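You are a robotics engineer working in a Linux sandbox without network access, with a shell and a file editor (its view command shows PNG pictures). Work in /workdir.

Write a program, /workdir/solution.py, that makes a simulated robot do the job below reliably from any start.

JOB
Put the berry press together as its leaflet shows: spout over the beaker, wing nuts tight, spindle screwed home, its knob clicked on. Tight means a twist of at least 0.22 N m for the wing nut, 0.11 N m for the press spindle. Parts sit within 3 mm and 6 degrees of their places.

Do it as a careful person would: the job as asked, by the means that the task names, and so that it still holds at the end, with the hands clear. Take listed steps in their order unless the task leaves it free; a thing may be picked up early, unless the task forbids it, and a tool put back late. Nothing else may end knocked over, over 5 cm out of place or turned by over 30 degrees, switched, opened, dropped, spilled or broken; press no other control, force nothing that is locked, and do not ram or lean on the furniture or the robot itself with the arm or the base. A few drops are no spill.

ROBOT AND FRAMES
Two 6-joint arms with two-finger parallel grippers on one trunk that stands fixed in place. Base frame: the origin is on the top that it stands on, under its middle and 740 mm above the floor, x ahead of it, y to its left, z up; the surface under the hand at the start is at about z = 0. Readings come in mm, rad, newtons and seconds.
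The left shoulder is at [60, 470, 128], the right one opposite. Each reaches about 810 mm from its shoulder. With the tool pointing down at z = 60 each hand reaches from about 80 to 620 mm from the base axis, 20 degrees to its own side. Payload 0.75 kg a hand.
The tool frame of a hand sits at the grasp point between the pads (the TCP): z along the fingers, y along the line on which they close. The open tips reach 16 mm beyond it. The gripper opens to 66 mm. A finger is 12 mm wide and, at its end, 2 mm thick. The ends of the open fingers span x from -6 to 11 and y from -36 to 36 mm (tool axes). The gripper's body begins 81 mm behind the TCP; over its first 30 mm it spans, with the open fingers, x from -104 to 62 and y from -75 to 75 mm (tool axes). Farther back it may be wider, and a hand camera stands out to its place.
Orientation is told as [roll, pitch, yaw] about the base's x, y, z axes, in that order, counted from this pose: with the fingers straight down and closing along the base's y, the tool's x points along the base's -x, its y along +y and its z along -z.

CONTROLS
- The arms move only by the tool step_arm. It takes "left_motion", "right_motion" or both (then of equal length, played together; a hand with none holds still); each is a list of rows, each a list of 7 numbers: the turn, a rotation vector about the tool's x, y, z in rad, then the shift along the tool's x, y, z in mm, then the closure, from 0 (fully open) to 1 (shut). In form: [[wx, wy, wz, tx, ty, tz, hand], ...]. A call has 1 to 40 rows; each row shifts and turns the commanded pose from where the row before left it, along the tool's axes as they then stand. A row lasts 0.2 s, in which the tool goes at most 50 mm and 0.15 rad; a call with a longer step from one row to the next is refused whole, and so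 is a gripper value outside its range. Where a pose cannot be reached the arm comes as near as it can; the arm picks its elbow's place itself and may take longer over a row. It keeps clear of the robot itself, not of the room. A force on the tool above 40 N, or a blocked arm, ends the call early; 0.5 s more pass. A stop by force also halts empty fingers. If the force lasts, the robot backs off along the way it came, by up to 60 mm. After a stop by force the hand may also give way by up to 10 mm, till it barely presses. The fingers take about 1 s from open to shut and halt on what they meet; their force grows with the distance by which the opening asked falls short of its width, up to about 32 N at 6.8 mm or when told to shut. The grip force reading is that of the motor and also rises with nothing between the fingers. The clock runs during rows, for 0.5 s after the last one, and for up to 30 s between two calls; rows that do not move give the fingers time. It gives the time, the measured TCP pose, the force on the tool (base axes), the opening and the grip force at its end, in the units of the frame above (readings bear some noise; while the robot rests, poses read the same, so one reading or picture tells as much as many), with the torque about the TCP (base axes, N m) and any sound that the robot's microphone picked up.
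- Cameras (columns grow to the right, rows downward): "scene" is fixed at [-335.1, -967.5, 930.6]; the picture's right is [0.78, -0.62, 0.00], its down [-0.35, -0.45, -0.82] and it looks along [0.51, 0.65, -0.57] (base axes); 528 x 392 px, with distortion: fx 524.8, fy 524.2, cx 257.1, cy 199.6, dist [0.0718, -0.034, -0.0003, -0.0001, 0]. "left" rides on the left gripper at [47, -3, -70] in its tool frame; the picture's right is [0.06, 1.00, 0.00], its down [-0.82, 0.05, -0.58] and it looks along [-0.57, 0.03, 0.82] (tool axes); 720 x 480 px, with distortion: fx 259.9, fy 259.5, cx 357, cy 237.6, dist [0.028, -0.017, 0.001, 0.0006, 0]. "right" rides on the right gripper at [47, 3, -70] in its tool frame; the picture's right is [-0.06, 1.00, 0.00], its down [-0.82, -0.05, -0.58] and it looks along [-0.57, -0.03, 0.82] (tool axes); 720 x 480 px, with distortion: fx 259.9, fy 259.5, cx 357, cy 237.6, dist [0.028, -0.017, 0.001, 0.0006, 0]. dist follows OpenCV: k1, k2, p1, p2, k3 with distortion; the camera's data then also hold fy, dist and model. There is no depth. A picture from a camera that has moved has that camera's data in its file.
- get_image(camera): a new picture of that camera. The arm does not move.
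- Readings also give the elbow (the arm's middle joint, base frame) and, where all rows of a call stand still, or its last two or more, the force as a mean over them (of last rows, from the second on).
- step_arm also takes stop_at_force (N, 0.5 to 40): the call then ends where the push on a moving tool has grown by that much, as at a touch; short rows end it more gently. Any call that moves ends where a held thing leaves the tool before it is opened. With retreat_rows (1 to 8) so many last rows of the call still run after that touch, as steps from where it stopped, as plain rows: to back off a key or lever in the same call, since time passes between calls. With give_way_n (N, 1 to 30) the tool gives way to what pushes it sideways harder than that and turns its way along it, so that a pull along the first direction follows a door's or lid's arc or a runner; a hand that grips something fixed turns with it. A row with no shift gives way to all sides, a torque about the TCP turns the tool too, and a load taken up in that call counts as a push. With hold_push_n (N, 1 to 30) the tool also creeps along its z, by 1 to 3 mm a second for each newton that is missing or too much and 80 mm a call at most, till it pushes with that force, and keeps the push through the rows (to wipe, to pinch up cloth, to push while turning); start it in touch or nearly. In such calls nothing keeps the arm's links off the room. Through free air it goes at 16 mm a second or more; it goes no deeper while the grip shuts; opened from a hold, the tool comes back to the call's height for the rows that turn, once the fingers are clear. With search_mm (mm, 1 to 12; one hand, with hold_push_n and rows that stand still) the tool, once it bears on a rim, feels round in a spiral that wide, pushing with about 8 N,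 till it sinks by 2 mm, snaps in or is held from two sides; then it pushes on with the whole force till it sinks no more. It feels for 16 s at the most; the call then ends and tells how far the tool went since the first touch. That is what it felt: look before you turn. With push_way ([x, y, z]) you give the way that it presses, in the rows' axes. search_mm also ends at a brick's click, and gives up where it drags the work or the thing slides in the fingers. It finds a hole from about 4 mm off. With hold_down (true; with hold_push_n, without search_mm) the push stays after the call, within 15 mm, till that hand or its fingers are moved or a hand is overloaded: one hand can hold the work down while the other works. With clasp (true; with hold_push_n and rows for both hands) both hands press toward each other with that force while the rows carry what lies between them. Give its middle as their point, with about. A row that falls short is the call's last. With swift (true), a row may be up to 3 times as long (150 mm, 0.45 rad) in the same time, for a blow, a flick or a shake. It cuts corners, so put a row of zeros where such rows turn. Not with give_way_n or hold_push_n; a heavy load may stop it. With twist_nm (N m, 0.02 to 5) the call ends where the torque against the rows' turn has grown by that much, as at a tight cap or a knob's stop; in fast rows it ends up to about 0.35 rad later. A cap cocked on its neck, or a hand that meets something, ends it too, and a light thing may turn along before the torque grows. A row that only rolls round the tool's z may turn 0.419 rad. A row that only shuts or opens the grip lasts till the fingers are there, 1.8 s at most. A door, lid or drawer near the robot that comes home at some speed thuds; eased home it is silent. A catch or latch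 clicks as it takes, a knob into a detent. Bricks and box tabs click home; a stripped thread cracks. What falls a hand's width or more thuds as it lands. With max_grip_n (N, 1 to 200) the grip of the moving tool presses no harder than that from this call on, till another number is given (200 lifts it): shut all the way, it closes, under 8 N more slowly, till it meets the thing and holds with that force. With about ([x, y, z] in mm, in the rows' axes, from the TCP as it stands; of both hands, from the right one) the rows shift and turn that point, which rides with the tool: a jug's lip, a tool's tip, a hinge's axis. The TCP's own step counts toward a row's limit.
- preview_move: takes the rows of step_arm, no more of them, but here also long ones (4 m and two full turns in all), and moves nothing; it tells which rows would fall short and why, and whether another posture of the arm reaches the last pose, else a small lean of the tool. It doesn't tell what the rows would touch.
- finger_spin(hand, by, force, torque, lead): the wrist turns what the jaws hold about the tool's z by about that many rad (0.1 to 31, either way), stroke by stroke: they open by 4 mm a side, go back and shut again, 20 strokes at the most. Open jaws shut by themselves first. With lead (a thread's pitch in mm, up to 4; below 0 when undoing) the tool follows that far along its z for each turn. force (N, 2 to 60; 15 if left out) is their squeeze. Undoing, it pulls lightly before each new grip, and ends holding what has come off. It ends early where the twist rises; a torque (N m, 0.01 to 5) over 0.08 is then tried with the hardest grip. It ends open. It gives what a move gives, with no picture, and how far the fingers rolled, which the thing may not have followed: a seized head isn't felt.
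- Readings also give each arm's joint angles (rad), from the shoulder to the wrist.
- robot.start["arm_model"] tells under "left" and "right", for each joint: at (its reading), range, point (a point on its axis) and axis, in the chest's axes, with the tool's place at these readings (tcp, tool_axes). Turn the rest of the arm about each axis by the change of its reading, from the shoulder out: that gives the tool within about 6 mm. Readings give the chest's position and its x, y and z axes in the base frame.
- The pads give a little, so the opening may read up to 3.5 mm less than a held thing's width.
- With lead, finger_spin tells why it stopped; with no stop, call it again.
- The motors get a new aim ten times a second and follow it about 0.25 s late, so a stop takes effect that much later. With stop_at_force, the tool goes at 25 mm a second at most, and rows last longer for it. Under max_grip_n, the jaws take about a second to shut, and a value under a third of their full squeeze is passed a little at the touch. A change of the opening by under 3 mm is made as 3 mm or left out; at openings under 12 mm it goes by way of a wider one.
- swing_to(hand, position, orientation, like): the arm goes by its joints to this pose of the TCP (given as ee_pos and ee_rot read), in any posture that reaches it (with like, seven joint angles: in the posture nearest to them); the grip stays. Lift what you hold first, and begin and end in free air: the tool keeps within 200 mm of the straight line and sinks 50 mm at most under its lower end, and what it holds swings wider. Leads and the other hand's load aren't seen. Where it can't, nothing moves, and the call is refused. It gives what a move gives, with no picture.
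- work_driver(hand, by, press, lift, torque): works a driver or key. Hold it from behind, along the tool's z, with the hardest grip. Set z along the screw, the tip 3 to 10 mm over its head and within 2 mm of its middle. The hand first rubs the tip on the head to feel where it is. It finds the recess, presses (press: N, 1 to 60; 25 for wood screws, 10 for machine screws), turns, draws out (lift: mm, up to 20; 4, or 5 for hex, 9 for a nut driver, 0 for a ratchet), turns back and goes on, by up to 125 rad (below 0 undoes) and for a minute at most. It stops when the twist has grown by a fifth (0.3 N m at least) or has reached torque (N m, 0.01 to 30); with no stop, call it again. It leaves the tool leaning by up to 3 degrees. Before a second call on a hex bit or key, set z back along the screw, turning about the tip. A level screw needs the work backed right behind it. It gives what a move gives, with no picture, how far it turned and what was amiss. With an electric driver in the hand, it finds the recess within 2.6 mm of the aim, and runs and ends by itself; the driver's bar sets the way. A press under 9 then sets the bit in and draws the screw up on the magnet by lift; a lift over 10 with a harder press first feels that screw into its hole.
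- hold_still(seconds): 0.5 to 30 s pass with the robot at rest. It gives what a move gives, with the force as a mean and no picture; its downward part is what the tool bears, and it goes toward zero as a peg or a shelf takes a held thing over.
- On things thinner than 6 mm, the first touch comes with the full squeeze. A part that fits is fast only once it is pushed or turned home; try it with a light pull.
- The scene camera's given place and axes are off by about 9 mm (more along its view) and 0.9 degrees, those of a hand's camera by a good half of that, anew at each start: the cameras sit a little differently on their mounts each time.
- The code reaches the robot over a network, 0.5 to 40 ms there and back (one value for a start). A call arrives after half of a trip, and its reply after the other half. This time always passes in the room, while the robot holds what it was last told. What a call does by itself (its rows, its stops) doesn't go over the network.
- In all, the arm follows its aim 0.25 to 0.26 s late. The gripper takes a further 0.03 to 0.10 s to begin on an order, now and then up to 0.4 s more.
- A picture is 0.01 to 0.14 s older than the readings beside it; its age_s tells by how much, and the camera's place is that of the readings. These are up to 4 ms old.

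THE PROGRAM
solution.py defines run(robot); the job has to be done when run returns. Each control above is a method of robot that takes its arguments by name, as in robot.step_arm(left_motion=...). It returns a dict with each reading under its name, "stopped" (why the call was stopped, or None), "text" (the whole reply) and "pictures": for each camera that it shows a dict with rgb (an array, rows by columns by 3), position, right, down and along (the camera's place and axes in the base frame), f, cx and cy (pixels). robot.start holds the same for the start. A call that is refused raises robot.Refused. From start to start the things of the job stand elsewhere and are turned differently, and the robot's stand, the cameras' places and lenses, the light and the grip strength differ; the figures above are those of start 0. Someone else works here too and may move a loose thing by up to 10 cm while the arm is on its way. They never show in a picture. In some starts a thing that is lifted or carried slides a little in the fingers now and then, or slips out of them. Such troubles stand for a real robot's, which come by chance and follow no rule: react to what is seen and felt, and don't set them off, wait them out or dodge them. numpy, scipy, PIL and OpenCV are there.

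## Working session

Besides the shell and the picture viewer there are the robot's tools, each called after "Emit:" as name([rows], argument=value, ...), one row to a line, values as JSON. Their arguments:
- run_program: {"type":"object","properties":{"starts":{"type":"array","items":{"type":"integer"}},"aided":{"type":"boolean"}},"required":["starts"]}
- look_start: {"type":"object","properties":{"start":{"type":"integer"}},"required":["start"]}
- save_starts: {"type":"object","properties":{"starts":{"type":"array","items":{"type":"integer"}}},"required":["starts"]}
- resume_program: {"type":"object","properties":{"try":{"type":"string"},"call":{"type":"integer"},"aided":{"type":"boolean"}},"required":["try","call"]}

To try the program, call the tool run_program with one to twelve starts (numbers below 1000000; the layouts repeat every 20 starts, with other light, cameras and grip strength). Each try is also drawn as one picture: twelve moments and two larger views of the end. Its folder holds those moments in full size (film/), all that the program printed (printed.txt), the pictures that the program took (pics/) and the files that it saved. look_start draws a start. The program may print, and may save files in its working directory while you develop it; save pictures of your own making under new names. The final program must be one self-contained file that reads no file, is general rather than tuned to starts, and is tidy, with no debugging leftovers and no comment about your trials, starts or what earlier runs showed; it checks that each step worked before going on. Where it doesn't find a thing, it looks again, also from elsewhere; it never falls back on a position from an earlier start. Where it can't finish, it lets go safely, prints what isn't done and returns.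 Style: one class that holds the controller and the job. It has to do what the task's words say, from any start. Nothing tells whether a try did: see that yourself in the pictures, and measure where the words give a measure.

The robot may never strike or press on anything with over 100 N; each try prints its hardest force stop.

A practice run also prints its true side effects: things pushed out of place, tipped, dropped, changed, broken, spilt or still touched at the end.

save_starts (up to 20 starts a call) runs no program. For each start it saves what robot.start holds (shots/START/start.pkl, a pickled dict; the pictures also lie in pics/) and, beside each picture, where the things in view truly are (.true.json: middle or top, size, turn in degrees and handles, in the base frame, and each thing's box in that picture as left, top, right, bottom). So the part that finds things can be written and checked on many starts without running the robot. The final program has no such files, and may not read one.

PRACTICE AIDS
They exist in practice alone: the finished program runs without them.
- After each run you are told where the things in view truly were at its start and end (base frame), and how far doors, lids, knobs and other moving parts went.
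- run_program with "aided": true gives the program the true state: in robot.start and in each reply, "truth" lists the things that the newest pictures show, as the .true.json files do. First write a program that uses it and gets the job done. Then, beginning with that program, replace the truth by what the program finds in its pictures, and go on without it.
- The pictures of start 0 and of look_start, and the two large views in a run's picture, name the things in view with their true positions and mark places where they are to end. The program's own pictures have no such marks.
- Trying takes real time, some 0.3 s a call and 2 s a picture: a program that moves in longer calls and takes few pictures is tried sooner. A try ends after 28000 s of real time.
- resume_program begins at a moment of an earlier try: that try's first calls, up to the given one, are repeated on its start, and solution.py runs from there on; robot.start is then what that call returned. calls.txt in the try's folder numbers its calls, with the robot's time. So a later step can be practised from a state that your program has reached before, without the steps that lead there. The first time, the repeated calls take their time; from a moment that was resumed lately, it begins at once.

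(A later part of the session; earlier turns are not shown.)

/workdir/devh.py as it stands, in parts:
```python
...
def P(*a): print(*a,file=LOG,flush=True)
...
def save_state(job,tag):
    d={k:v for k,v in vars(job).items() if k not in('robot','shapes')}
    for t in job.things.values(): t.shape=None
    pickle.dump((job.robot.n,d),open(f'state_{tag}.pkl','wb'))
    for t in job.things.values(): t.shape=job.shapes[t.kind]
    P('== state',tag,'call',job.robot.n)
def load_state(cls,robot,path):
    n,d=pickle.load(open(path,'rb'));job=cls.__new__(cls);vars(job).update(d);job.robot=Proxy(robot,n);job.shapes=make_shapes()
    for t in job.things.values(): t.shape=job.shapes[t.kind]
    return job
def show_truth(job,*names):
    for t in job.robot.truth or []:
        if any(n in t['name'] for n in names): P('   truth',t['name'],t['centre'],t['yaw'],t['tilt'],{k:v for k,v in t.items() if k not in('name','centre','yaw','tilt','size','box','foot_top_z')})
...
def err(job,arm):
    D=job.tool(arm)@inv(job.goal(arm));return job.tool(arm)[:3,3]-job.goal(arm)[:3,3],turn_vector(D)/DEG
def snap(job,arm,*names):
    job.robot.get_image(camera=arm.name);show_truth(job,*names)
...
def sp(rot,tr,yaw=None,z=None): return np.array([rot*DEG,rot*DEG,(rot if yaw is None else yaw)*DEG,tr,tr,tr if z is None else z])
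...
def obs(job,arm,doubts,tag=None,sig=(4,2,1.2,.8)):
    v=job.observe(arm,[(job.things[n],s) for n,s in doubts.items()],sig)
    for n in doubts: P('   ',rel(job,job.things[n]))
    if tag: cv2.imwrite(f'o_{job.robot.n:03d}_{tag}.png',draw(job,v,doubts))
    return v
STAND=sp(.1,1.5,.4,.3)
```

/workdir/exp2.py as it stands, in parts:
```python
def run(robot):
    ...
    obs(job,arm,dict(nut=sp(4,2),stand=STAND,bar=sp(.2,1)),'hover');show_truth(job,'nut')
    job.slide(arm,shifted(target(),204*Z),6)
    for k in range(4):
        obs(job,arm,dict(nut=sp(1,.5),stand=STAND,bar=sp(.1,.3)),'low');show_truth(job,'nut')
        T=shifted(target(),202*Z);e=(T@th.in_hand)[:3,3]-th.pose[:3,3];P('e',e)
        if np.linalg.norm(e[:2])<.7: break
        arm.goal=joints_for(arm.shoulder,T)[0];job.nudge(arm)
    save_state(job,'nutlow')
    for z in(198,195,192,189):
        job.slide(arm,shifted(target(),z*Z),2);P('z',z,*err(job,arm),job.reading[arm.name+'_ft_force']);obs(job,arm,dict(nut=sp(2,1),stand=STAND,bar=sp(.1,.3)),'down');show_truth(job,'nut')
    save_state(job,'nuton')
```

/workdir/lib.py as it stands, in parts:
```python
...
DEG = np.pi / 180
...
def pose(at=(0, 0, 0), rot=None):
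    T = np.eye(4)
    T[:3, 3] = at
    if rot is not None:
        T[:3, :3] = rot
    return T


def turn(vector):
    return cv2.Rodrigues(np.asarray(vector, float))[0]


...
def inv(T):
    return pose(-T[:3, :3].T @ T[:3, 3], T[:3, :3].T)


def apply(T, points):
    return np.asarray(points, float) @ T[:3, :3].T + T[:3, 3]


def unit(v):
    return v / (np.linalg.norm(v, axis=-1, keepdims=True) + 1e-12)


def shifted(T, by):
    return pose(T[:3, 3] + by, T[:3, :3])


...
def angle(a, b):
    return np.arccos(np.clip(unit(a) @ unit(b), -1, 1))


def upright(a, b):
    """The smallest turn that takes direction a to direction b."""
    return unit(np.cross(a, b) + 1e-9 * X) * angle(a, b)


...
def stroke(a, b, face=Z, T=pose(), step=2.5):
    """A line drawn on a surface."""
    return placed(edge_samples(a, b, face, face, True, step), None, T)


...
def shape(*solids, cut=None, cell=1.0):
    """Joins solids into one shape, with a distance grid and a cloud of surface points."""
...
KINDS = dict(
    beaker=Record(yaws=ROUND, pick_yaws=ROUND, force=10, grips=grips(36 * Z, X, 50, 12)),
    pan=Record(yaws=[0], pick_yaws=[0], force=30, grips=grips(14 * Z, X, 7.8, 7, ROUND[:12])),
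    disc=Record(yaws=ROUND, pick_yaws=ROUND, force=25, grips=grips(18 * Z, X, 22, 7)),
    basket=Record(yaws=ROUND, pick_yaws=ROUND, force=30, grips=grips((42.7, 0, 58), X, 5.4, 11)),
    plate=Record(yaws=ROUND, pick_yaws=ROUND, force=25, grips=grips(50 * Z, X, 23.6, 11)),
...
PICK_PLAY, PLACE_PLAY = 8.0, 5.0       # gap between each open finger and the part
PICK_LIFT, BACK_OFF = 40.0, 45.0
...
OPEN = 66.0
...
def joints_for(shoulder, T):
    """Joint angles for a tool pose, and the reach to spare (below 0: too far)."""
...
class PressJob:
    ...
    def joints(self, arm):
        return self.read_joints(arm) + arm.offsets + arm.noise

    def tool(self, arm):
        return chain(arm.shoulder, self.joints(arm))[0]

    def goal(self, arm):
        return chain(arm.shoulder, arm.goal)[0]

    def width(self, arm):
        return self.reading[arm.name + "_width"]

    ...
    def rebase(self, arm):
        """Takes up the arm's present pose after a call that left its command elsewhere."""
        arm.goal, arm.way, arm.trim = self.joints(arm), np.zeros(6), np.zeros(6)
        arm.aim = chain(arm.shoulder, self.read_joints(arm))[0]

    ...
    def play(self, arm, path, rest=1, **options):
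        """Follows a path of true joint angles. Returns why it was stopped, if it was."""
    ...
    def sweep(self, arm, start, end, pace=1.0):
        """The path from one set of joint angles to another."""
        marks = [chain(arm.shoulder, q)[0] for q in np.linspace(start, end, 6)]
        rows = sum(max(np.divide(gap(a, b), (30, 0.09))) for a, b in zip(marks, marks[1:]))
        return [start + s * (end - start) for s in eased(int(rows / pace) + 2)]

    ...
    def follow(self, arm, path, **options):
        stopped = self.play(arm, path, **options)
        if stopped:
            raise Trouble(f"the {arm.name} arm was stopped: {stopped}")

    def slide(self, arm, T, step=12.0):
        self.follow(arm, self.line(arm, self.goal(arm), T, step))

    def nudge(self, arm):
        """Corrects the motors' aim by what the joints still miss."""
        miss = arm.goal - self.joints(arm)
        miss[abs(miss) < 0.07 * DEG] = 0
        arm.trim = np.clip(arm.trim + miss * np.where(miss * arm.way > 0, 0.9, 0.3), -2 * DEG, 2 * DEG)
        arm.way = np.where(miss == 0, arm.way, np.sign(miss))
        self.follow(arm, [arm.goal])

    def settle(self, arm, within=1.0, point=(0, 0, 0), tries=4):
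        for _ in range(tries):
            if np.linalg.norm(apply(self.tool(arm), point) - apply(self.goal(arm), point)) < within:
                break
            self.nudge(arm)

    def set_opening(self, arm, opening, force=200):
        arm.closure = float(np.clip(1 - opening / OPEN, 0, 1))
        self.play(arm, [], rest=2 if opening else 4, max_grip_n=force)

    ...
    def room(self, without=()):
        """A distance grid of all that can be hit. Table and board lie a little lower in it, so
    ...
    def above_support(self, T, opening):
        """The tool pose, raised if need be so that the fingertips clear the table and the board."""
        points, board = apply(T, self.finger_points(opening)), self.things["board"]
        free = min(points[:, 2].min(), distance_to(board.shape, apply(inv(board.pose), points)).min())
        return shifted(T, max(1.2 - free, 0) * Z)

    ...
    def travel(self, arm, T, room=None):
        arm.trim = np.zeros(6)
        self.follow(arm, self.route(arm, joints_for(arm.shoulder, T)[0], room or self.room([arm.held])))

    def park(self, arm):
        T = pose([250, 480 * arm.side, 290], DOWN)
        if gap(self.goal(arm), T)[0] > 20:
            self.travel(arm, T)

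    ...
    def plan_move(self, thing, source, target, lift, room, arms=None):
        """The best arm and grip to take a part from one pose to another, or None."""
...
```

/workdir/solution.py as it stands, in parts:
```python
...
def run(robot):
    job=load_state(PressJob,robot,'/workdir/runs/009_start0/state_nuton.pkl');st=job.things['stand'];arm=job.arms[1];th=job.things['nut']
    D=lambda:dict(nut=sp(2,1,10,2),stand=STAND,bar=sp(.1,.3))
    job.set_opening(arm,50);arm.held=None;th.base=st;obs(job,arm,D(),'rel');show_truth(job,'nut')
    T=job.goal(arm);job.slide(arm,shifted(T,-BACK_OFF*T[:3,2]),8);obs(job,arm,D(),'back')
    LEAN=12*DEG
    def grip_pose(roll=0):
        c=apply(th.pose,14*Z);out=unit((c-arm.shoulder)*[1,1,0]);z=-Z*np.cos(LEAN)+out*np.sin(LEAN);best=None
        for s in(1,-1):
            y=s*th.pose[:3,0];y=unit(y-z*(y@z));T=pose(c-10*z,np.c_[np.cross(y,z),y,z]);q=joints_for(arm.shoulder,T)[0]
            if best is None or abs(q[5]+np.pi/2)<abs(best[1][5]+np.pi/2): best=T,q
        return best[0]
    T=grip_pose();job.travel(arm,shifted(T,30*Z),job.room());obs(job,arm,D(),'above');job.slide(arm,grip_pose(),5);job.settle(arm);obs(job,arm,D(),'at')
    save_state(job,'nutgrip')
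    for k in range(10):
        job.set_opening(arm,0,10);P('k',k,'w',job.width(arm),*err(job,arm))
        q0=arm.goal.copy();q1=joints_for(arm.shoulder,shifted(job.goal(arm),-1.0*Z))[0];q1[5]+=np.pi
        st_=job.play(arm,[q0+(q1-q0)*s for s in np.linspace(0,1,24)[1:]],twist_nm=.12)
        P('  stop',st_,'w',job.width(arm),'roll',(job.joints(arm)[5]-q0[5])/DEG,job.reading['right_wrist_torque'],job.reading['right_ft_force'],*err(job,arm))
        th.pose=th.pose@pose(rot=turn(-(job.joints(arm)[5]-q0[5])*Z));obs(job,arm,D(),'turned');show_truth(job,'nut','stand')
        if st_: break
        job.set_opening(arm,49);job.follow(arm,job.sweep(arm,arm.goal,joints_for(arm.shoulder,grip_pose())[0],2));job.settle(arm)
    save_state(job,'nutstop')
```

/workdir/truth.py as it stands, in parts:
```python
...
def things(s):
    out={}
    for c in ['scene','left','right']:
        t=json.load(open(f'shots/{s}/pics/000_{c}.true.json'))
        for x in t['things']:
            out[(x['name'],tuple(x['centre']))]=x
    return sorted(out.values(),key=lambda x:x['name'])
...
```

```bash
cd /workdir; cut -c1-170 runs/010_start0/log.txt | grep -v "505.0"; cut -c1-250 runs/010_start0/replies.txt | grep -v get_image; head -3 runs/009_start0/calls.txt; tail -30 runs/009_start0/calls.txt | tr '\n' ';'; echo; tail -18 runs/010_start0/calls.txt | tr '\n' ';'
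```

```text
    nut [ 84.79  -0.47 187.96] tilt 3.1 yaw -39.7 sc 0.12 ev 142
    stand [0. 0. 0.] tilt 0.0 yaw 0.0 sc 0.65 ev 240
    bar [ -0.85   0.85 164.76] tilt 0.6 yaw -0.3 sc 0.56 ev 265
   truth wing nut [216.0, -80.0, 16.0] 126.0 119 {}
    nut [ 86.16  -2.29 184.53] tilt 1.2 yaw -65.7 sc 0.13 ev 108
    stand [0. 0. 0.] tilt 0.0 yaw 0.0 sc 0.62 ev 308
    bar [ -0.92   0.58 164.76] tilt 0.6 yaw -0.3 sc 0.62 ev 213
    nut [ 84.79  -4.06 181.01] tilt 4.0 yaw -69.0 sc 0.22 ev 97
    stand [0. 0. 0.] tilt 0.0 yaw -0.0 sc 0.65 ev 394
    bar [ -0.89   0.52 165.15] tilt 0.6 yaw -0.3 sc 0.71 ev 210
    nut [ 83.91  -6.4  178.75] tilt 5.5 yaw -71.4 sc 0.23 ev 109
    stand [0. 0. 0.] tilt 0.0 yaw -0.0 sc 0.65 ev 465
    bar [ -0.56   0.46 165.44] tilt 0.5 yaw -0.3 sc 0.70 ev 232
== state nutgrip call 194
k 0 w 8.5 [ 2.52 -0.73  3.11] [ 0.48 -0.61 -0.37]
  stop stopped in row 24 (right hand): the held thing left the tool; the commanded pose is now the measured one w 0.0 roll 180.32395644768297 [0.06, -0.14, 0.0] [-0.7, -1
    nut [ 84.87  -6.42 179.33] tilt 3.3 yaw 118.6 sc 0.15 ev 61
    stand [0. 0. 0.] tilt 0.0 yaw -0.0 sc 0.56 ev 209
    bar [ -0.75   0.7  165.31] tilt 0.4 yaw -0.3 sc 0.63 ev 157
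   truth press stand [342.0, -73.0, 109.0] -90.0 0 {}
   truth wing nut [216.0, -80.0, 16.0] 126.0 119 {}
== state nutstop call 197
184 step_arm {'right_motion': 2, 'max_grip_n': 200} 341.3 [370.0, -163.2, 202.6] [-0.908, 1.293, -1.936] F [-2.9, -0.9, -0.7] T [-0.01, -0.01, -0.17] w 49.9 0.0 []
186 step_arm {'right_motion': 8} 343.7 [393.3, -201.2, 201.8] [-0.964, 1.286, -1.988] F [-6.2, -1.4, 0.4] T [0.02, -0.03, -0.18] w 49.9 0.1 []
188 step_arm {'right_motion': 40} 353.6 [367.2, -154.5, 321.7] [-0.156, -0.077, 1.906] F [1.0, 0.6, -1.8] T [-0.07, 0.16, 0.03] w 49.9 0.1 []
189 step_arm {'right_motion': 11} 356.4 [369.0, -156.0, 240.1] [-0.208, -0.014, 2.032] F [5.9, 5.5, 3.2] T [-0.09, 0.16, 0.02] w 49.9 0.1 []
191 step_arm {'right_motion': 9} 359.1 [366.7, -156.0, 208.7] [-0.21, -0.028, 1.981] F [3.8, 3.3, 2.4] T [-0.14, 0.12, 0.0] w 49.9 0.1 []
192 step_arm {'right_motion': 2} 360.1 [368.2, -156.7, 211.3] [-0.216, -0.04, 1.977] F [2.6, 3.5, -0.8] T [-0.15, 0.05, 0.0] w 49.9 0.1 []
193 step_arm {'right_motion': 2} 361.0 [368.3, -156.7, 211.7] [-0.216, -0.04, 1.977] F [0.6, -0.1, -2.0] T [0.04, -0.12, 0.0] w 49.9 0.1 []
195 step_arm {'right_motion': 4, 'max_grip_n': 10} 365.6 [371.0, -157.3, 215.6] [-0.227, -0.05, 1.971] F [5.3, 4.3, 0.1] T [0.03, 0.04, 0.01] w 8.5 20.2 []
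196 step_arm {'right_motion': 24, 'twist_nm': 0.12} 374.7 [367.5, -152.4, 216.5] [0.234, 0.061, -1.164] F [-0.7, -1.7, -1.3] T [0.06, -0.14, 0.0] w 0.0 25.1 ['stopped in row 24 (right hand): the held thing left the tool; the commanded pose is now the
1 5.2 s swing_to
2 6.0 s swing_to
3 11.2 s step_arm
154 280.9 s step_arm;155 282.0 s step_arm;156 284.1 s step_arm;157 284.2 s get_image;158 288.3 s get_image;159 297.6 s step_arm;160 298.9 s step_arm;161 299.0 s get_image;162 301.0 s step_arm;163 301.9 s step_arm;164 302.9 s step_arm;165 303.8 s step_arm;166 303.8 s get_image;167 305.3 s step_arm;168 307.2 s step_arm;169 309.1 s step_arm;170 309.2 s get_image;171 318.0 s step_arm;172 324.5 s step_arm;173 324.5 s get_image;174 327.4 s step_arm;175 327.4 s get_image;176 329.4 s step_arm;177 329.5 s get_image;178 331.1 s step_arm;179 331.1 s get_image;180 332.6 s step_arm;181 332.7 s get_image;182 334.5 s step_arm;183 334.5 s get_image;
180 333.6 s step_arm;181 333.7 s get_image;182 335.5 s step_arm;183 335.5 s get_image;184 341.3 s step_arm;185 341.3 s get_image;186 343.7 s step_arm;187 343.8 s get_image;188 353.6 s step_arm;189 356.4 s step_arm;190 356.4 s get_image;191 359.1 s step_arm;192 360.1 s step_arm;193 361.0 s step_arm;194 361.1 s get_image;195 365.6 s step_arm;196 374.7 s step_arm;197 374.8 s get_image;
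```

View /workdir/runs/010_start0/film.png

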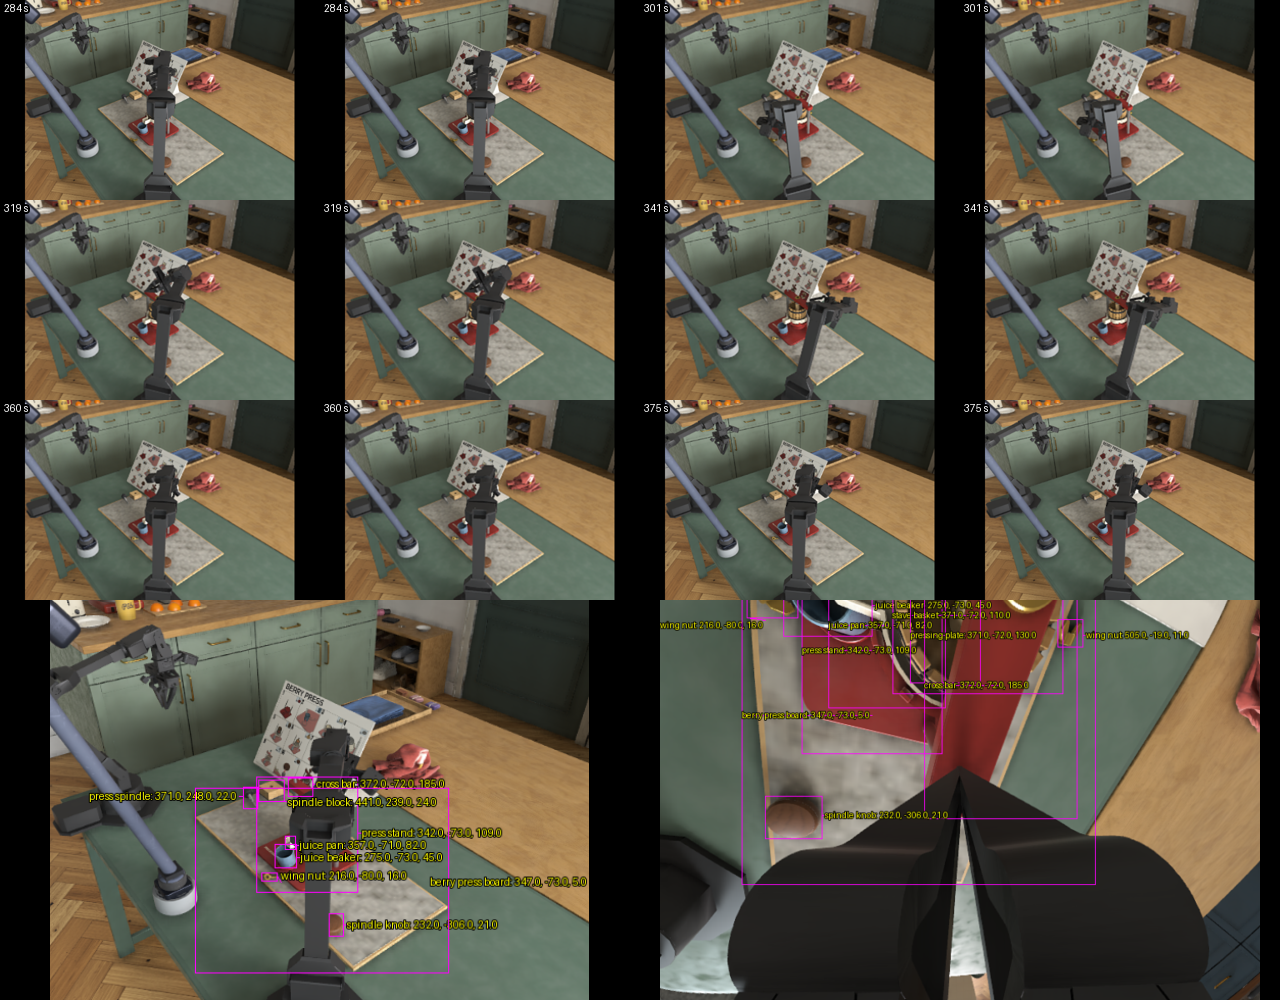

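```bash
cd /workdir; ls runs/010_start0/pics | grep png | tail -22 | tr '\n' ' '; ls runs/009_start0/pics | grep png| tail -14 | tr '\n' ' '; ls runs/010_start0/film; head -c 1500 runs/010_start0/printed.txt; diff <(cut -d' ' -f1,2 runs/009_start0/calls.txt) <(cut -d' ' -f1,2 runs/010_start0/calls.txt) | head -20
```

```text
217_right.png 220_right.png 222_right.png 225_right.png 230_right.png 233_right.png 188_right.png 189_right.png 192_right.png 198_right.png 202_right.png 206_right.png 208_right.png 210_right.png 212_right.png 214_right.png 216_right.png 00_284s.png
01_284s.png
02_301s.png
03_301s.png
04_319s.png
05_319s.png
06_341s.png
07_341s.png
08_360s.png
09_360s.png
10_375s.png
11_375s.png
169,183c169,197
< 169 309.1
< 170 309.2
< 171 318.0
< 172 324.5
< 173 324.5
< 174 327.4
< 175 327.4
< 176 329.4
< 177 329.5
< 178 331.1
< 179 331.1
< 180 332.6
< 181 332.7
< 182 334.5
< 183 334.5
---
> 169 310.1
> 170 310.1
> 171 319.0
```

```bash
cd /workdir
python3 - <<'E'
a=open('exp2.py').read();b=open('exp3.py').read()
a=a.replace("for z in(198,195,192,189):","for z in(194,188,185):")
b=b.split('\n');b='\n'.join(b[2:])
open('exp4.py','w').write(a+b)
E
cat lib.py devh.py exp4.py > solution.py
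```

```text
(no output)
```

Emit:
resume_program(try="007_start0", call=157, aided=true)

```text
start 0: the program ran to its end; ended at 367 s after 40 calls; force stops 0; side effects: berry press nut1 is still touched; picture: runs/011_start0/film.png
truly, at the start (base frame, mm): press stand middle [342.0, -73.0, 109.0], turned -90.0 degrees; juice beaker middle [240.0, 273.0, 30.0], turned 68.0 degrees; juice pan middle [407.0, 122.0, 20.0], turned -90.0 degrees; drain disc middle [256.0, 135.0, 21.0], turned -25.0 degrees; stave basket middle [422.0, -258.0, 44.0], turned -90.0 degrees; pressing plate middle [479.0, -420.0, 40.0], turned 85.0 degrees; cross bar middle [325.0, -308.0, 20.0], turned -90.0 degrees; wing nut middle [505.0, -19.0, 11.0], turned -161.0 degrees; wing nut middle [205.0, -89.0, 17.0], turned 126.0 degrees; press spindle middle [349.0, 249.0, 21.0], turned -83.0 degrees; spindle knob middle [232.0, -306.0, 21.0], turned -122.0 degrees; spindle block middle [441.0, 239.0, 24.0], turned -90.0 degrees; berry press leaflet middle [614.0, 246.0, 133.0], turned -88.0 degrees; berry press board middle [347.0, -73.0, 5.0], turned -90.0 degrees
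truly, at the end (base frame, mm): press stand middle [342.0, -73.0, 109.0], turned -90.0 degrees; juice beaker middle [275.0, -73.0, 45.0], turned 99.0 degrees; juice pan middle [357.0, -71.0, 82.0], turned -90.0 degrees; drain disc middle [372.0, -70.0, 87.0], turned -72.0 degrees; stave basket middle [371.0, -72.0, 110.0], turned -2.0 degrees; pressing plate middle [371.0, -72.0, 130.0], turned 129.0 degrees; cross bar middle [372.0, -72.0, 185.0], turned -90.0 degrees; wing nut middle [505.0, -19.0, 11.0], turned -162.0 degrees; wing nut middle [372.0, -158.0, 210.0], turned 91.0 degrees; press spindle middle [371.0, 248.0, 22.0], turned -9.0 degrees; spindle knob middle [232.0, -306.0, 21.0], turned -122.0 degrees; berry press board middle [347.0, -73.0, 5.0], turned -90.0 degrees; spindle block middle [441.0, 239.0, 24.0], turned -90.0 degrees
```

```bash
cd /workdir; d=$(ls -d runs/* | tail -1); echo $d; grep -v "505.0\|^    stand\|^    bar\|^ \[\|truth press" $d/log.txt | cut -c1-230 | tail -n +5; grep twist $d/replies.txt | cut -c1-400
```

```text
runs/011_start0
   truth wing nut [205.0, -89.0, 17.0] 126.0 90 {}
[205.15 -89.63  17.14]
    nut [  24.31 -174.76    8.23] tilt 89.5 yaw -143.8 sc 0.55 ev 132
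at [ 0.12 -1.19  0.6 ] [-0.08 -0.06  0.15]
shut 38.7 18.4 [-0.39 -1.59 -0.81] [-0.05  0.03  0.08]
    nut [  24.13 -174.51   48.64] tilt 90.3 yaw -144.3 sc 0.58 ev 141
   truth wing nut [205.0, -89.0, 58.0] 126.0 90 {}
[[  0.01   0.01   1.   -12.91]
    nut [ 87.07  -1.65 214.21] tilt 5.4 yaw -60.7 sc 0.63 ev 143
   truth wing nut [371.0, -159.0, 235.0] -151.0 5 {}
    nut [ 86.44  -0.89 204.04] tilt 0.4 yaw -60.5 sc 0.60 ev 146
   truth wing nut [371.0, -159.0, 225.0] -150.0 0 {}
e [ 1.4   0.88 -2.04]
    nut [ 85.52   0.79 201.08] tilt 0.5 yaw -60.9 sc 0.60 ev 146
   truth wing nut [373.0, -159.0, 221.0] -151.0 1 {}
e [-0.26  0.09  0.91]
== state nutlow call 178
z 194 [ 0.57  0.85 -1.01] [ 0.39 -0.31 -0.37] [1.9, 0.7, 2.1]
    nut [ 85.5   -0.35 193.45] tilt 5.5 yaw -62.1 sc 0.61 ev 143
   truth wing nut [373.0, -158.0, 214.0] -151.0 6 {}
z 188 [-0.57 -0.09  2.51] [ 1.05  0.15 -0.09] [0.5, -1.1, 7.0]
    nut [ 85.06  -0.02 189.79] tilt 0.1 yaw -61.5 sc 0.59 ev 144
   truth wing nut [372.0, -158.0, 210.0] -151.0 0 {}
z 185 [-0.87  1.14  5.95] [ 1.56 -0.61  0.13] [-2.4, -2.1, 7.8]
    nut [ 85.22   0.04 189.81] tilt 0.7 yaw -61.3 sc 0.61 ev 146
   truth wing nut [372.0, -158.0, 210.0] -151.0 0 {}
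== state nuton call 184
    nut [ 85.42   0.16 190.03] tilt 0.4 yaw -60.6 sc 0.61 ev 158
   truth wing nut [372.0, -158.0, 210.0] -151.0 0 {}
    nut [ 85.78   0.49 190.65] tilt 1.1 yaw -60.7 sc 0.65 ev 105
    nut [ 85.91  -0.01 191.58] tilt 1.2 yaw -60.8 sc 0.68 ev 118
    nut [ 85.73   0.27 191.11] tilt 0.5 yaw -60.5 sc 0.68 ev 148
== state nutgrip call 194
k 0 w 38.4 [-0.37 -0.14 -1.24] [-0.12 -0.16 -0.05]
  stop stopped in row 24 (right hand): the held thing left the tool; the commanded pose is now the measured one w 19.5 roll 180.37118324996447 [0.1, -0.14, 0.02] [0.4, 2.4, -0.9] [0. 0. 0.] [0. 0. 0.]
    nut [ 84.41  -0.41 191.97] tilt 2.4 yaw 128.2 sc 0.46 ev 101
   truth wing nut [372.0, -158.0, 210.0] 91.0 0 {}
== state nutstop call 197
196 step_arm {'right_motion': 24, 'twist_nm': 0.12} 367.1 [370.7, -158.9, 223.3] [0.22, 0.014, -1.026] F [0.4, 2.4, -0.9] T [0.1, -0.14, 0.02] w 19.5 0.1 ['stopped in row 24 (right hand): the held thing left the tool; the commanded pose is now the measured one']
```

```bash
cd /workdir; python3 - <<'E'
a=open('exp4.py').read()
a=a[:a.index("    LEAN=12*DEG")].replace("for z in(194,188,185):","for z in(194,187):")
a+='''    LEAN=12*DEG
    def fork_pose():
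        c=apply(th.pose,9*Z);out=unit((c-arm.shoulder)*[1,1,0]);z=-Z*np.cos(LEAN)+out*np.sin(LEAN);best=None
        for s,a in product((0,np.pi),(-.4,-.2,0,.2,.4)):
            y=turn((s+a)*Z)@th.pose[:3,1];y=unit(y-z*(y@z));T=pose(c-16*z+2*(z*[1,1,0])*-1,np.c_[np.cross(y,z),y,z]);q=joints_for(arm.shoulder,T)[0]
            if q[5]>-2.95 and (best is None or q[5]<best[1][5]): best=T,q
        return best[0]
    T=fork_pose();job.set_opening(arm,24);job.travel(arm,shifted(T,30*Z),job.room())
    for k in range(12):
        obs(job,arm,D(),'above');show_truth(job,'nut','stand');job.follow(arm,job.sweep(arm,arm.goal,joints_for(arm.shoulder,shifted(fork_pose(),24*Z))[0]));job.slide(arm,fork_pose(),6);job.settle(arm)
        q0=arm.goal.copy();q1=joints_for(arm.shoulder,shifted(job.goal(arm),-.5*Z))[0];q1[5]=2.9
        st_=job.play(arm,[q0+(q1-q0)*s for s in np.linspace(0,1,int((q1[5]-q0[5])/.1))[1:]],twist_nm=.1)
        roll=job.joints(arm)[5]-q0[5]
        P('k',k,'stop',st_,'w',job.width(arm),'roll',roll/DEG,job.reading['right_wrist_torque'],job.reading['right_ft_force'],*err(job,arm))
        y=job.tool(arm)[:3,1];a=np.arctan2(y[1],y[0])-33*DEG;th.pose=pose(th.pose[:3,3],turn(a*Z));obs(job,arm,D(),'turned');show_truth(job,'nut','stand')
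        if st_: break
        job.slide(arm,shifted(job.goal(arm),24*Z));q=arm.goal.copy();q[5]=-2;job.follow(arm,job.sweep(arm,arm.goal,q,1.5))
    save_state(job,'nutstop')
    for k in range(16):
        q=arm.goal.copy();q[5]+=.025;s=job.play(arm,[q],rest=2);T=job.tool(arm)
        P('tw',k,s,'q6',job.joints(arm)[5]/DEG,(arm.goal-job.joints(arm))/DEG,'tz %.2f'%(T[:3,2]@job.reading['right_wrist_torque']),job.reading['right_ft_force'],[l for l in job.reading['text'].split('\\n') if 'sound' in l]);snap(job,arm,'nut','stand')
'''
open('exp5.py','w').write(a)
E
cat lib.py devh.py exp5.py > solution.py
```

```text
(no output)
```

Emit:
resume_program(try="007_start0", call=157, aided=true)

```text
start 0: the program ran to its end; ended at 756 s after 189 calls; force stops 0; side effects: berry press nut1 is still touched; picture: runs/012_start0/film.png
truly, at the start (base frame, mm): press stand middle [342.0, -73.0, 109.0], turned -90.0 degrees; juice beaker middle [240.0, 273.0, 30.0], turned 68.0 degrees; juice pan middle [407.0, 122.0, 20.0], turned -90.0 degrees; drain disc middle [256.0, 135.0, 21.0], turned -25.0 degrees; stave basket middle [422.0, -258.0, 44.0], turned -90.0 degrees; pressing plate middle [479.0, -420.0, 40.0], turned 85.0 degrees; cross bar middle [325.0, -308.0, 20.0], turned -90.0 degrees; wing nut middle [505.0, -19.0, 11.0], turned -161.0 degrees; wing nut middle [205.0, -89.0, 17.0], turned 126.0 degrees; press spindle middle [349.0, 249.0, 21.0], turned -83.0 degrees; spindle knob middle [232.0, -306.0, 21.0], turned -122.0 degrees; spindle block middle [441.0, 239.0, 24.0], turned -90.0 degrees; berry press leaflet middle [614.0, 246.0, 133.0], turned -88.0 degrees; berry press board middle [347.0, -73.0, 5.0], turned -90.0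 degrees
truly, at the end (base frame, mm): press stand middle [342.0, -73.0, 109.0], turned -90.0 degrees; juice beaker middle [275.0, -73.0, 45.0], turned 99.0 degrees; juice pan middle [357.0, -70.0, 82.0], turned -90.0 degrees; drain disc middle [372.0, -70.0, 87.0], turned -72.0 degrees; stave basket middle [371.0, -71.0, 110.0], turned -2.0 degrees; pressing plate middle [371.0, -72.0, 130.0], turned 129.0 degrees; cross bar middle [373.0, -72.0, 185.0], turned -90.0 degrees; wing nut middle [505.0, -18.0, 10.0], turned -165.0 degrees; wing nut middle [372.0, -158.0, 203.0], turned -170.0 degrees; press spindle middle [371.0, 249.0, 22.0], turned -9.0 degrees; spindle knob middle [233.0, -306.0, 21.0], turned -122.0 degrees; berry press board middle [347.0, -73.0, 5.0], turned -90.0 degrees; spindle block middle [441.0, 239.0, 24.0], turned -90.0 degrees
```

```bash
cd /workdir; d=$(ls -d runs/* | tail -1); echo $d; grep -v "505.0\|^    stand\|^    bar\|^ \[\|342.0, -73.0, 109.0. -90.0" $d/log.txt | cut -c1-250 | sed -n '/nuton/,$p'
```

```text
runs/012_start0
== state nuton call 182
    nut [ 85.66   0.5  190.31] tilt 0.9 yaw -62.0 sc 0.60 ev 149
   truth wing nut [372.0, -158.0, 210.0] -154.0 0 {}
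    nut [ 85.94   0.84 190.62] tilt 1.6 yaw -61.2 sc 0.63 ev 100
    nut [ 86.36  -0.38 190.06] tilt 3.5 yaw -64.0 sc 0.64 ev 87
   truth wing nut [372.0, -158.0, 210.0] -154.0 0 {}
k 0 stop None w 23.8 roll 327.1695063177366 [-0.08, 0.11, 0.05] [2.1, 1.8, 1.0] [-0.04  1.37 -1.07] [0.   0.2  0.65]
    nut [ 88.37  -0.96 187.68] tilt 10.8 yaw 29.8 sc 0.49 ev 112
   truth wing nut [372.0, -158.0, 210.0] -74.0 0 {}
    nut [ 87.26  -0.08 190.8 ] tilt 8.7 yaw 20.8 sc 0.55 ev 96
   truth wing nut [372.0, -158.0, 210.0] -77.0 0 {}
k 1 stop None w 23.8 roll 253.50214565033602 [-0.18, 0.07, 0.05] [5.9, 6.1, 2.2] [-2.7   2.04  3.25] [ 0.79 -0.63  1.07]
    nut [ 87.98  -0.78 187.31] tilt 10.2 yaw 34.0 sc 0.55 ev 98
   truth wing nut [372.0, -158.0, 209.0] 113.0 0 {}
    nut [ 87.11   0.3  190.24] tilt 7.7 yaw 28.9 sc 0.55 ev 98
   truth wing nut [372.0, -158.0, 209.0] 112.0 0 {}
k 2 stop None w 23.8 roll 261.88771895811567 [-0.1, 0.11, 0.01] [2.5, 3.4, -0.1] [-1.75  0.02  3.97] [ 0.54 -0.47  0.62]
    nut [ 87.24  -0.46 186.85] tilt 7.9 yaw 27.0 sc 0.53 ev 109
   truth wing nut [372.0, -158.0, 208.0] -69.0 0 {}
    nut [ 86.88   0.08 189.28] tilt 8.2 yaw 26.3 sc 0.56 ev 92
   truth wing nut [372.0, -158.0, 208.0] -71.0 0 {}
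k 3 stop None w 23.8 roll 258.73290468627613 [-0.09, 0.11, 0.04] [-2.6, -0.9, 1.2] [-0.19  1.13  1.26] [0.51 0.14 0.85]
    nut [ 87.08   0.06 188.97] tilt 4.0 yaw 24.7 sc 0.38 ev 120
   truth wing nut [372.0, -158.0, 208.0] 107.0 0 {}
    nut [ 86.02   0.7  187.36] tilt 4.6 yaw 19.7 sc 0.47 ev 109
   truth wing nut [372.0, -158.0, 208.0] 104.0 0 {}
k 4 stop None w 23.7 roll 253.332605129275 [0.11, -0.17, 0.03] [-0.6, 1.1, -3.9] [-1.92  2.36  4.06] [ 0.75 -0.27  0.47]
    nut [ 87.27  -0.86 186.71] tilt 10.6 yaw 27.9 sc 0.53 ev 100
   truth wing nut [372.0, -158.0, 207.0] -71.0 0 {}
    nut [ 87.31   0.1  189.26] tilt 8.7 yaw 24.2 sc 0.56 ev 93
   truth wing nut [372.0, -158.0, 207.0] -73.0 0 {}
k 5 stop None w 23.8 roll 257.6636057772424 [-0.09, 0.04, 0.07] [0.8, 2.8, -1.0] [-3.42  1.27  3.83] [ 0.42 -0.43  0.66]
    nut [ 87.05  -0.96 185.84] tilt 8.6 yaw 28.5 sc 0.50 ev 102
   truth wing nut [372.0, -158.0, 206.0] 112.0 0 {}
    nut [ 86.42   1.01 188.68] tilt 1.2 yaw 22.9 sc 0.60 ev 109
   truth wing nut [372.0, -158.0, 206.0] 112.0 0 {}
k 6 stop None w 23.8 roll 256.74782702327695 [0.12, -0.11, 0.08] [1.7, 1.0, -2.7] [-1.92  0.16  2.69] [ 0.22 -0.23  0.42]
    nut [ 87.29  -1.37 184.59] tilt 10.9 yaw 29.3 sc 0.58 ev 96
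   truth wing nut [372.0, -158.0, 206.0] -70.0 0 {}
    nut [ 86.83   0.14 187.71] tilt 7.9 yaw 25.4 sc 0.54 ev 92
   truth wing nut [372.0, -158.0, 206.0] -72.0 0 {}
k 7 stop None w 23.8 roll 258.8530323044387 [0.07, -0.12, 0.05] [-0.3, 1.2, -3.1] [-2.37  0.48  3.65] [ 0.33 -0.2   0.55]
    nut [ 87.32  -0.66 183.33] tilt 6.2 yaw 25.8 sc 0.55 ev 99
   truth wing nut [372.0, -158.0, 205.0] 111.0 0 {}
    nut [ 85.87   0.64 186.39] tilt 0.8 yaw 20.7 sc 0.58 ev 107
   truth wing nut [372.0, -158.0, 205.0] 110.0 0 {}
k 8 stop None w 23.8 roll 254.7362888095328 [0.07, 0.07, 0.07] [-1.8, -1.9, 0.2] [-0.04  1.45  0.56] [0.1  0.14 0.03]
    nut [ 87.09  -1.15 183.79] tilt 7.7 yaw 26.1 sc 0.44 ev 113
   truth wing nut [372.0, -158.0, 205.0] -77.0 0 {}
    nut [ 86.25   0.61 185.78] tilt 2.2 yaw 25.2 sc 0.48 ev 109
   truth wing nut [372.0, -158.0, 204.0] -80.0 0 {}
k 9 stop None w 23.8 roll 258.7166349297301 [-0.05, -0.04, 0.0] [-3.6, -4.3, -1.6] [ 0.29 -0.11 -1.04] [-0.24  0.28  0.53]
    nut [ 87.44  -1.56 183.14] tilt 10.7 yaw 26.1 sc 0.47 ev 108
   truth wing nut [372.0, -158.0, 204.0] 107.0 0 {}
    nut [ 86.49  -0.99 184.01] tilt 9.3 yaw 21.2 sc 0.52 ev 93
   truth wing nut [372.0, -158.0, 204.0] 103.0 0 {}
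k 10 stop None w 23.8 roll 253.69621675239125 [-0.15, 0.15, 0.03] [1.3, 2.7, 2.6] [-1.01  1.03  2.93] [ 0.48 -0.21  0.93]
    nut [ 85.08   0.76 185.53] tilt 3.9 yaw 24.9 sc 0.47 ev 111
   truth wing nut [372.0, -158.0, 203.0] -71.0 0 {}
    nut [ 85.57   0.96 185.1 ] tilt 1.2 yaw 18.4 sc 0.59 ev 110
   truth wing nut [372.0, -158.0, 203.0] -72.0 0 {}
k 11 stop stopped in row 28 (right hand): the torque grew by the amount asked; the commanded pose is now the measured one w 23.7 roll 155.75714832670667 [0.06, -0.05, 0.01] [-0.2, -0.3, -1.4] [0. 0. 0.] [0. 0. 0.]
    nut [ 84.86  -0.24 183.41] tilt 3.8 yaw 115.8 sc 0.47 ev 108
   truth wing nut [372.0, -158.0, 203.0] -155.0 0 {}
== state nutstop call 314
tw 0 None q6 70.39457738089568 [ 0.    0.    0.   -0.11  0.    0.63] tz -0.04 [-0.2, 0.3, -3.0] []
   truth wing nut [372.0, -158.0, 203.0] -155.0 0 {}
tw 1 None q6 71.48319719164427 [ 0.    0.11  0.11 -0.11  0.    0.97] tz -0.11 [0.4, -0.2, -5.2] []
   truth wing nut [372.0, -158.0, 203.0] -155.0 0 {}
tw 2 None q6 72.51452122287974 [ 0.    0.11  0.11  0.   -0.06  1.38] tz -0.17 [-0.1, 0.4, -5.0] []
   truth wing nut [372.0, -158.0, 203.0] -155.0 0 {}
tw 3 None q6 73.8896199311937 [ 0.    0.11  0.11  0.   -0.06  1.43] tz -0.17 [-0.1, 0.5, -5.4] []
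   truth wing nut [372.0, -158.0, 203.0] -156.0 0 {}
tw 4 None q6 75.09283130096844 [ 0.    0.11  0.11  0.11 -0.06  1.66] tz -0.21 [0.0, -0.5, -5.3] []
   truth wing nut [372.0, -158.0, 203.0] -157.0 0 {}
tw 5 None q6 76.181451111717 [ 0.    0.11  0.11  0.11 -0.06  2.01] tz -0.23 [2.7, 3.7, -1.4] []
   truth wing nut [372.0, -158.0, 203.0] -158.0 0 {}
tw 6 None q6 77.61384559954406 [ 0.    0.23  0.11  0.11 -0.06  2.01] tz -0.24 [2.1, 1.9, -4.0] []
   truth wing nut [372.0, -158.0, 203.0] -160.0 0 {}
tw 7 None q6 78.87435274883188 [ 0.    0.23  0.11  0.   -0.06  2.18] tz -0.26 [0.1, -0.5, -7.2] []
   truth wing nut [372.0, -158.0, 203.0] -161.0 0 {}
tw 8 None q6 80.02026833909352 [ 0.    0.23  0.11  0.   -0.06  2.46] tz -0.35 [-1.4, -0.7, -6.7] []
   truth wing nut [372.0, -158.0, 203.0] -162.0 0 {}
tw 9 None q6 81.39536704740749 [-0.11  0.23  0.    0.17 -0.06  2.52] tz -0.29 [1.1, 1.2, -3.7] []
   truth wing nut [372.0, -158.0, 203.0] -163.0 0 {}
tw 10 None q6 82.71316997620839 [-0.23  0.23  0.    0.29 -0.06  2.64] tz -0.36 [2.2, 1.1, -3.9] []
   truth wing nut [372.0, -158.0, 203.0] -164.0 0 {}
tw 11 None q6 83.91638134598311 [-0.23  0.23  0.    0.29  0.    2.86] tz -0.45 [-1.0, -2.6, -6.4] []
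   truth wing nut [372.0, -158.0, 203.0] -166.0 0 {}
tw 12 None q6 85.00500115673168 [-0.23  0.23  0.    0.29  0.    3.21] tz -0.49 [1.3, 1.3, -3.6] []
   truth wing nut [372.0, -158.0, 203.0] -167.0 0 {}
tw 13 None q6 86.49469142407183 [-0.23  0.23  0.    0.29  0.    3.15] tz -0.47 [0.7, -0.1, -4.5] []
   truth wing nut [372.0, -158.0, 203.0] -168.0 0 {}
tw 14 None q6 87.69790279384655 [-0.23  0.23  0.    0.29  0.    3.38] tz -0.55 [0.8, 0.7, -4.6] []
   truth wing nut [372.0, -158.0, 203.0] -169.0 0 {}
tw 15 None q6 88.7865226045951 [-0.23  0.29  0.    0.29  0.    3.72] tz -0.55 [1.1, 0.5, -5.4] []
   truth wing nut [372.0, -158.0, 203.0] -170.0 0 {}
```

```bash
cd /workdir
cat >> devh.py <<'E'
def vpick(job,th,p,sig=(4,2,1.2,.8),d0=sp(3,3,5,1)):
    arm=p.arm
    for a in job.arms:
        if a is not arm: job.park(a)
    op=min(p.width+2*PICK_PLAY,OPEN);T=job.above_support(th.pose@p.pick,op)
    job.travel(arm,shifted(T,-BACK_OFF*T[:3,2]),job.room());job.set_opening(arm,op)
    obs(job,arm,{th.name:d0},'pre',sig);show_truth(job,th.kind);P(apply(th.pose,th.shape.middle))
    T=job.above_support(th.pose@p.pick,op)
    job.slide(arm,shifted(T,-8*T[:3,2]),8);job.settle(arm,1);obs(job,arm,{th.name:sp(1,1)},'near');T=job.above_support(th.pose@p.pick,op);job.slide(arm,T,4);P('at',*err(job,arm))
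    job.set_opening(arm,0,KINDS[th.kind].force);P('shut',job.width(arm),job.reading[arm.name+'_gripper_force'],*err(job,arm))
    th.in_hand=inv(T)@th.pose;arm.held=th
    job.slide(arm,shifted(T,PICK_LIFT*Z),8);obs(job,arm,{th.name:sp(6,3)},'held');show_truth(job,th.kind)
def vplace(job,th,p,G,lift,low,zs,room,others):
    arm=p.arm;st=job.things['stand'];at=(inv(st.pose)@G)[:3,3]*[1,1,0]
    def target():
        D=inv(st.pose)@job.goal(arm)@th.in_hand
        return st.pose@pose(at,turn(upright(D[:3,2],Z))@D[:3,:3])@inv(th.in_hand)
    job.travel(arm,shifted(G@p.place,lift*Z),room)
    obs(job,arm,{th.name:sp(4,2),**others},'hover');show_truth(job,th.kind)
    job.slide(arm,shifted(target(),(low+2)*Z),6)
    for k in range(4):
        obs(job,arm,{th.name:sp(1,.5),**others},'low');show_truth(job,th.kind)
        T=shifted(target(),low*Z);e=(T@th.in_hand)[:3,3]-th.pose[:3,3];P('e',e)
        if np.linalg.norm(e[:2])<.7: break
        arm.goal=joints_for(arm.shoulder,T)[0];job.nudge(arm)
    for z in zs:
        job.slide(arm,shifted(target(),z*Z),2);P('z',z,*err(job,arm),job.reading[arm.name+'_ft_force'],sound(job));obs(job,arm,{th.name:sp(2,1),**others},'down');show_truth(job,th.kind)
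def sound(job): return [l for l in job.reading['text'].split('\n') if not l.startswith(('left','right','chest','time_s'))]
def tz(job,arm): return round(job.tool(arm)[:3,2]@job.reading[arm.name+'_wrist_torque'],2)
E
cat > exp6.py <<'E'
def run(robot):
    job=load_state(PressJob,robot,'/workdir/runs/012_start0/state_nutstop.pkl');st=job.things['stand'];arm=job.arms[1];job.rebase(arm)
    snap(job,arm,'nut')
    job.set_opening(arm,50);job.slide(arm,shifted(job.goal(arm),30*Z))
    th=job.things['spindle'];R=turn(-21*DEG*Z)@turn(-X*80*DEG);th.pose=pose(np.array([372,249,21])-45*R[:,2],R)
    G=st.pose@pose([0,0,168]);room=job.room([th]);p=job.plan_move(th,th.pose,G,32,room)
    P(p.arm.name,p.cost,angle((th.pose@p.pick)[:3,2],-Z)/DEG,angle((G@p.place)[:3,2],-Z)/DEG)
    vpick(job,th,p,(10,7,4,2,1.2,.8),sp(3,6,15,1));O=dict(stand=STAND,bar=sp(.1,.4))
    vplace(job,th,p,G,32,191,(180,170,165,162),room,O);arm=p.arm
    D=lambda:dict(spindle=sp(1,.5,.1,2),**O)
    job.set_opening(arm,42);arm.held=None;th.base=st;obs(job,arm,D(),'rel');show_truth(job,'spindle')
    T=job.goal(arm);job.slide(arm,shifted(T,-BACK_OFF*T[:3,2]),8);job.park(arm);arm=job.arms[1]
    LEAN=14*DEG
    def grip_pose(a):
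        c=apply(th.pose,66.8*Z);out=unit((c-arm.shoulder)*[1,1,0]);z=-Z*np.cos(LEAN)+out*np.sin(LEAN);y=np.cross(Z,out)
        return pose(c-8*z,np.c_[np.cross(y,z),y,z]@turn(a*Z))
    job.travel(arm,shifted(grip_pose(-1),30*Z),job.room());job.set_opening(arm,42);obs(job,arm,D(),'above');job.slide(arm,grip_pose(-1),5);job.settle(arm);obs(job,arm,D(),'at')
    save_state(job,'spgrip')
    for k in range(24):
        job.set_opening(arm,0,10);w=job.width(arm)
        q0=arm.goal.copy();q1=joints_for(arm.shoulder,shifted(grip_pose(1.1),-1.0*Z))[0]
        s=job.play(arm,[q0+(q1-q0)*s for s in np.linspace(0,1,19)[1:]],twist_nm=.15)
        P('k',k,s,'w',w,job.width(arm),'roll %.0f'%((job.joints(arm)[5]-q0[5])/DEG),tz(job,arm),job.reading['right_ft_force'],*err(job,arm))
        job.set_opening(arm,42)
        if s: break
        obs(job,arm,D(),'turned');show_truth(job,'press spindle','bar')
        job.follow(arm,job.sweep(arm,arm.goal,joints_for(arm.shoulder,grip_pose(-1))[0],2))
    obs(job,arm,D(),'turned');show_truth(job,'press spindle','bar')
    job.follow(arm,job.sweep(arm,arm.goal,joints_for(arm.shoulder,grip_pose(-.2))[0],2));job.settle(arm)
    save_state(job,'spstop');job.set_opening(arm,0,30)
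    for k in range(16):
        q=arm.goal.copy();q[5]+=.025;s=job.play(arm,[q],rest=2)
        P('tw',k,s,'q6 %.1f'%(job.joints(arm)[5]/DEG),(arm.goal-job.joints(arm))/DEG,tz(job,arm),job.reading['right_ft_force'],sound(job));snap(job,arm,'press spindle')
'''
E
sed -i '$d' exp6.py; cat lib.py devh.py exp6.py > solution.py; python3 -m py_compile solution.py
```

```text
(no output)
```

Emit:
resume_program(try="012_start0", call=314, aided=true)

```text
start 0: the program ran to its end; ended at 1171 s after 203 calls; force stops 0; side effects: none; picture: runs/013_start0/film.png
truly, at the start (base frame, mm): press stand middle [342.0, -73.0, 109.0], turned -90.0 degrees; juice beaker middle [240.0, 273.0, 30.0], turned 68.0 degrees; juice pan middle [407.0, 122.0, 20.0], turned -90.0 degrees; drain disc middle [256.0, 135.0, 21.0], turned -25.0 degrees; stave basket middle [422.0, -258.0, 44.0], turned -90.0 degrees; pressing plate middle [479.0, -420.0, 40.0], turned 85.0 degrees; cross bar middle [325.0, -308.0, 20.0], turned -90.0 degrees; wing nut middle [505.0, -19.0, 11.0], turned -161.0 degrees; wing nut middle [205.0, -89.0, 17.0], turned 126.0 degrees; press spindle middle [349.0, 249.0, 21.0], turned -83.0 degrees; spindle knob middle [232.0, -306.0, 21.0], turned -122.0 degrees; spindle block middle [441.0, 239.0, 24.0], turned -90.0 degrees; berry press leaflet middle [614.0, 246.0, 133.0], turned -88.0 degrees; berry press board middle [347.0, -73.0, 5.0], turned -90.0 degrees
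truly, at the end (base frame, mm): press stand middle [342.0, -73.0, 109.0], turned -90.0 degrees; juice beaker middle [275.0, -73.0, 45.0], turned 99.0 degrees; juice pan middle [357.0, -70.0, 82.0], turned -90.0 degrees; stave basket middle [371.0, -71.0, 110.0], turned -2.0 degrees; pressing plate middle [371.0, -72.0, 130.0], turned 129.0 degrees; cross bar middle [372.0, -72.0, 185.0], turned -90.0 degrees; wing nut middle [505.0, -18.0, 10.0], turned -165.0 degrees; wing nut middle [213.0, -83.0, 16.0], turned 128.0 degrees; press spindle middle [372.0, -72.0, 221.0], turned -148.0 degrees; spindle knob middle [232.0, -306.0, 21.0], turned -122.0 degrees; berry press board middle [347.0, -73.0, 5.0], turned -90.0 degrees; spindle block middle [441.0, 240.0, 24.0], turned -90.0 degrees
```

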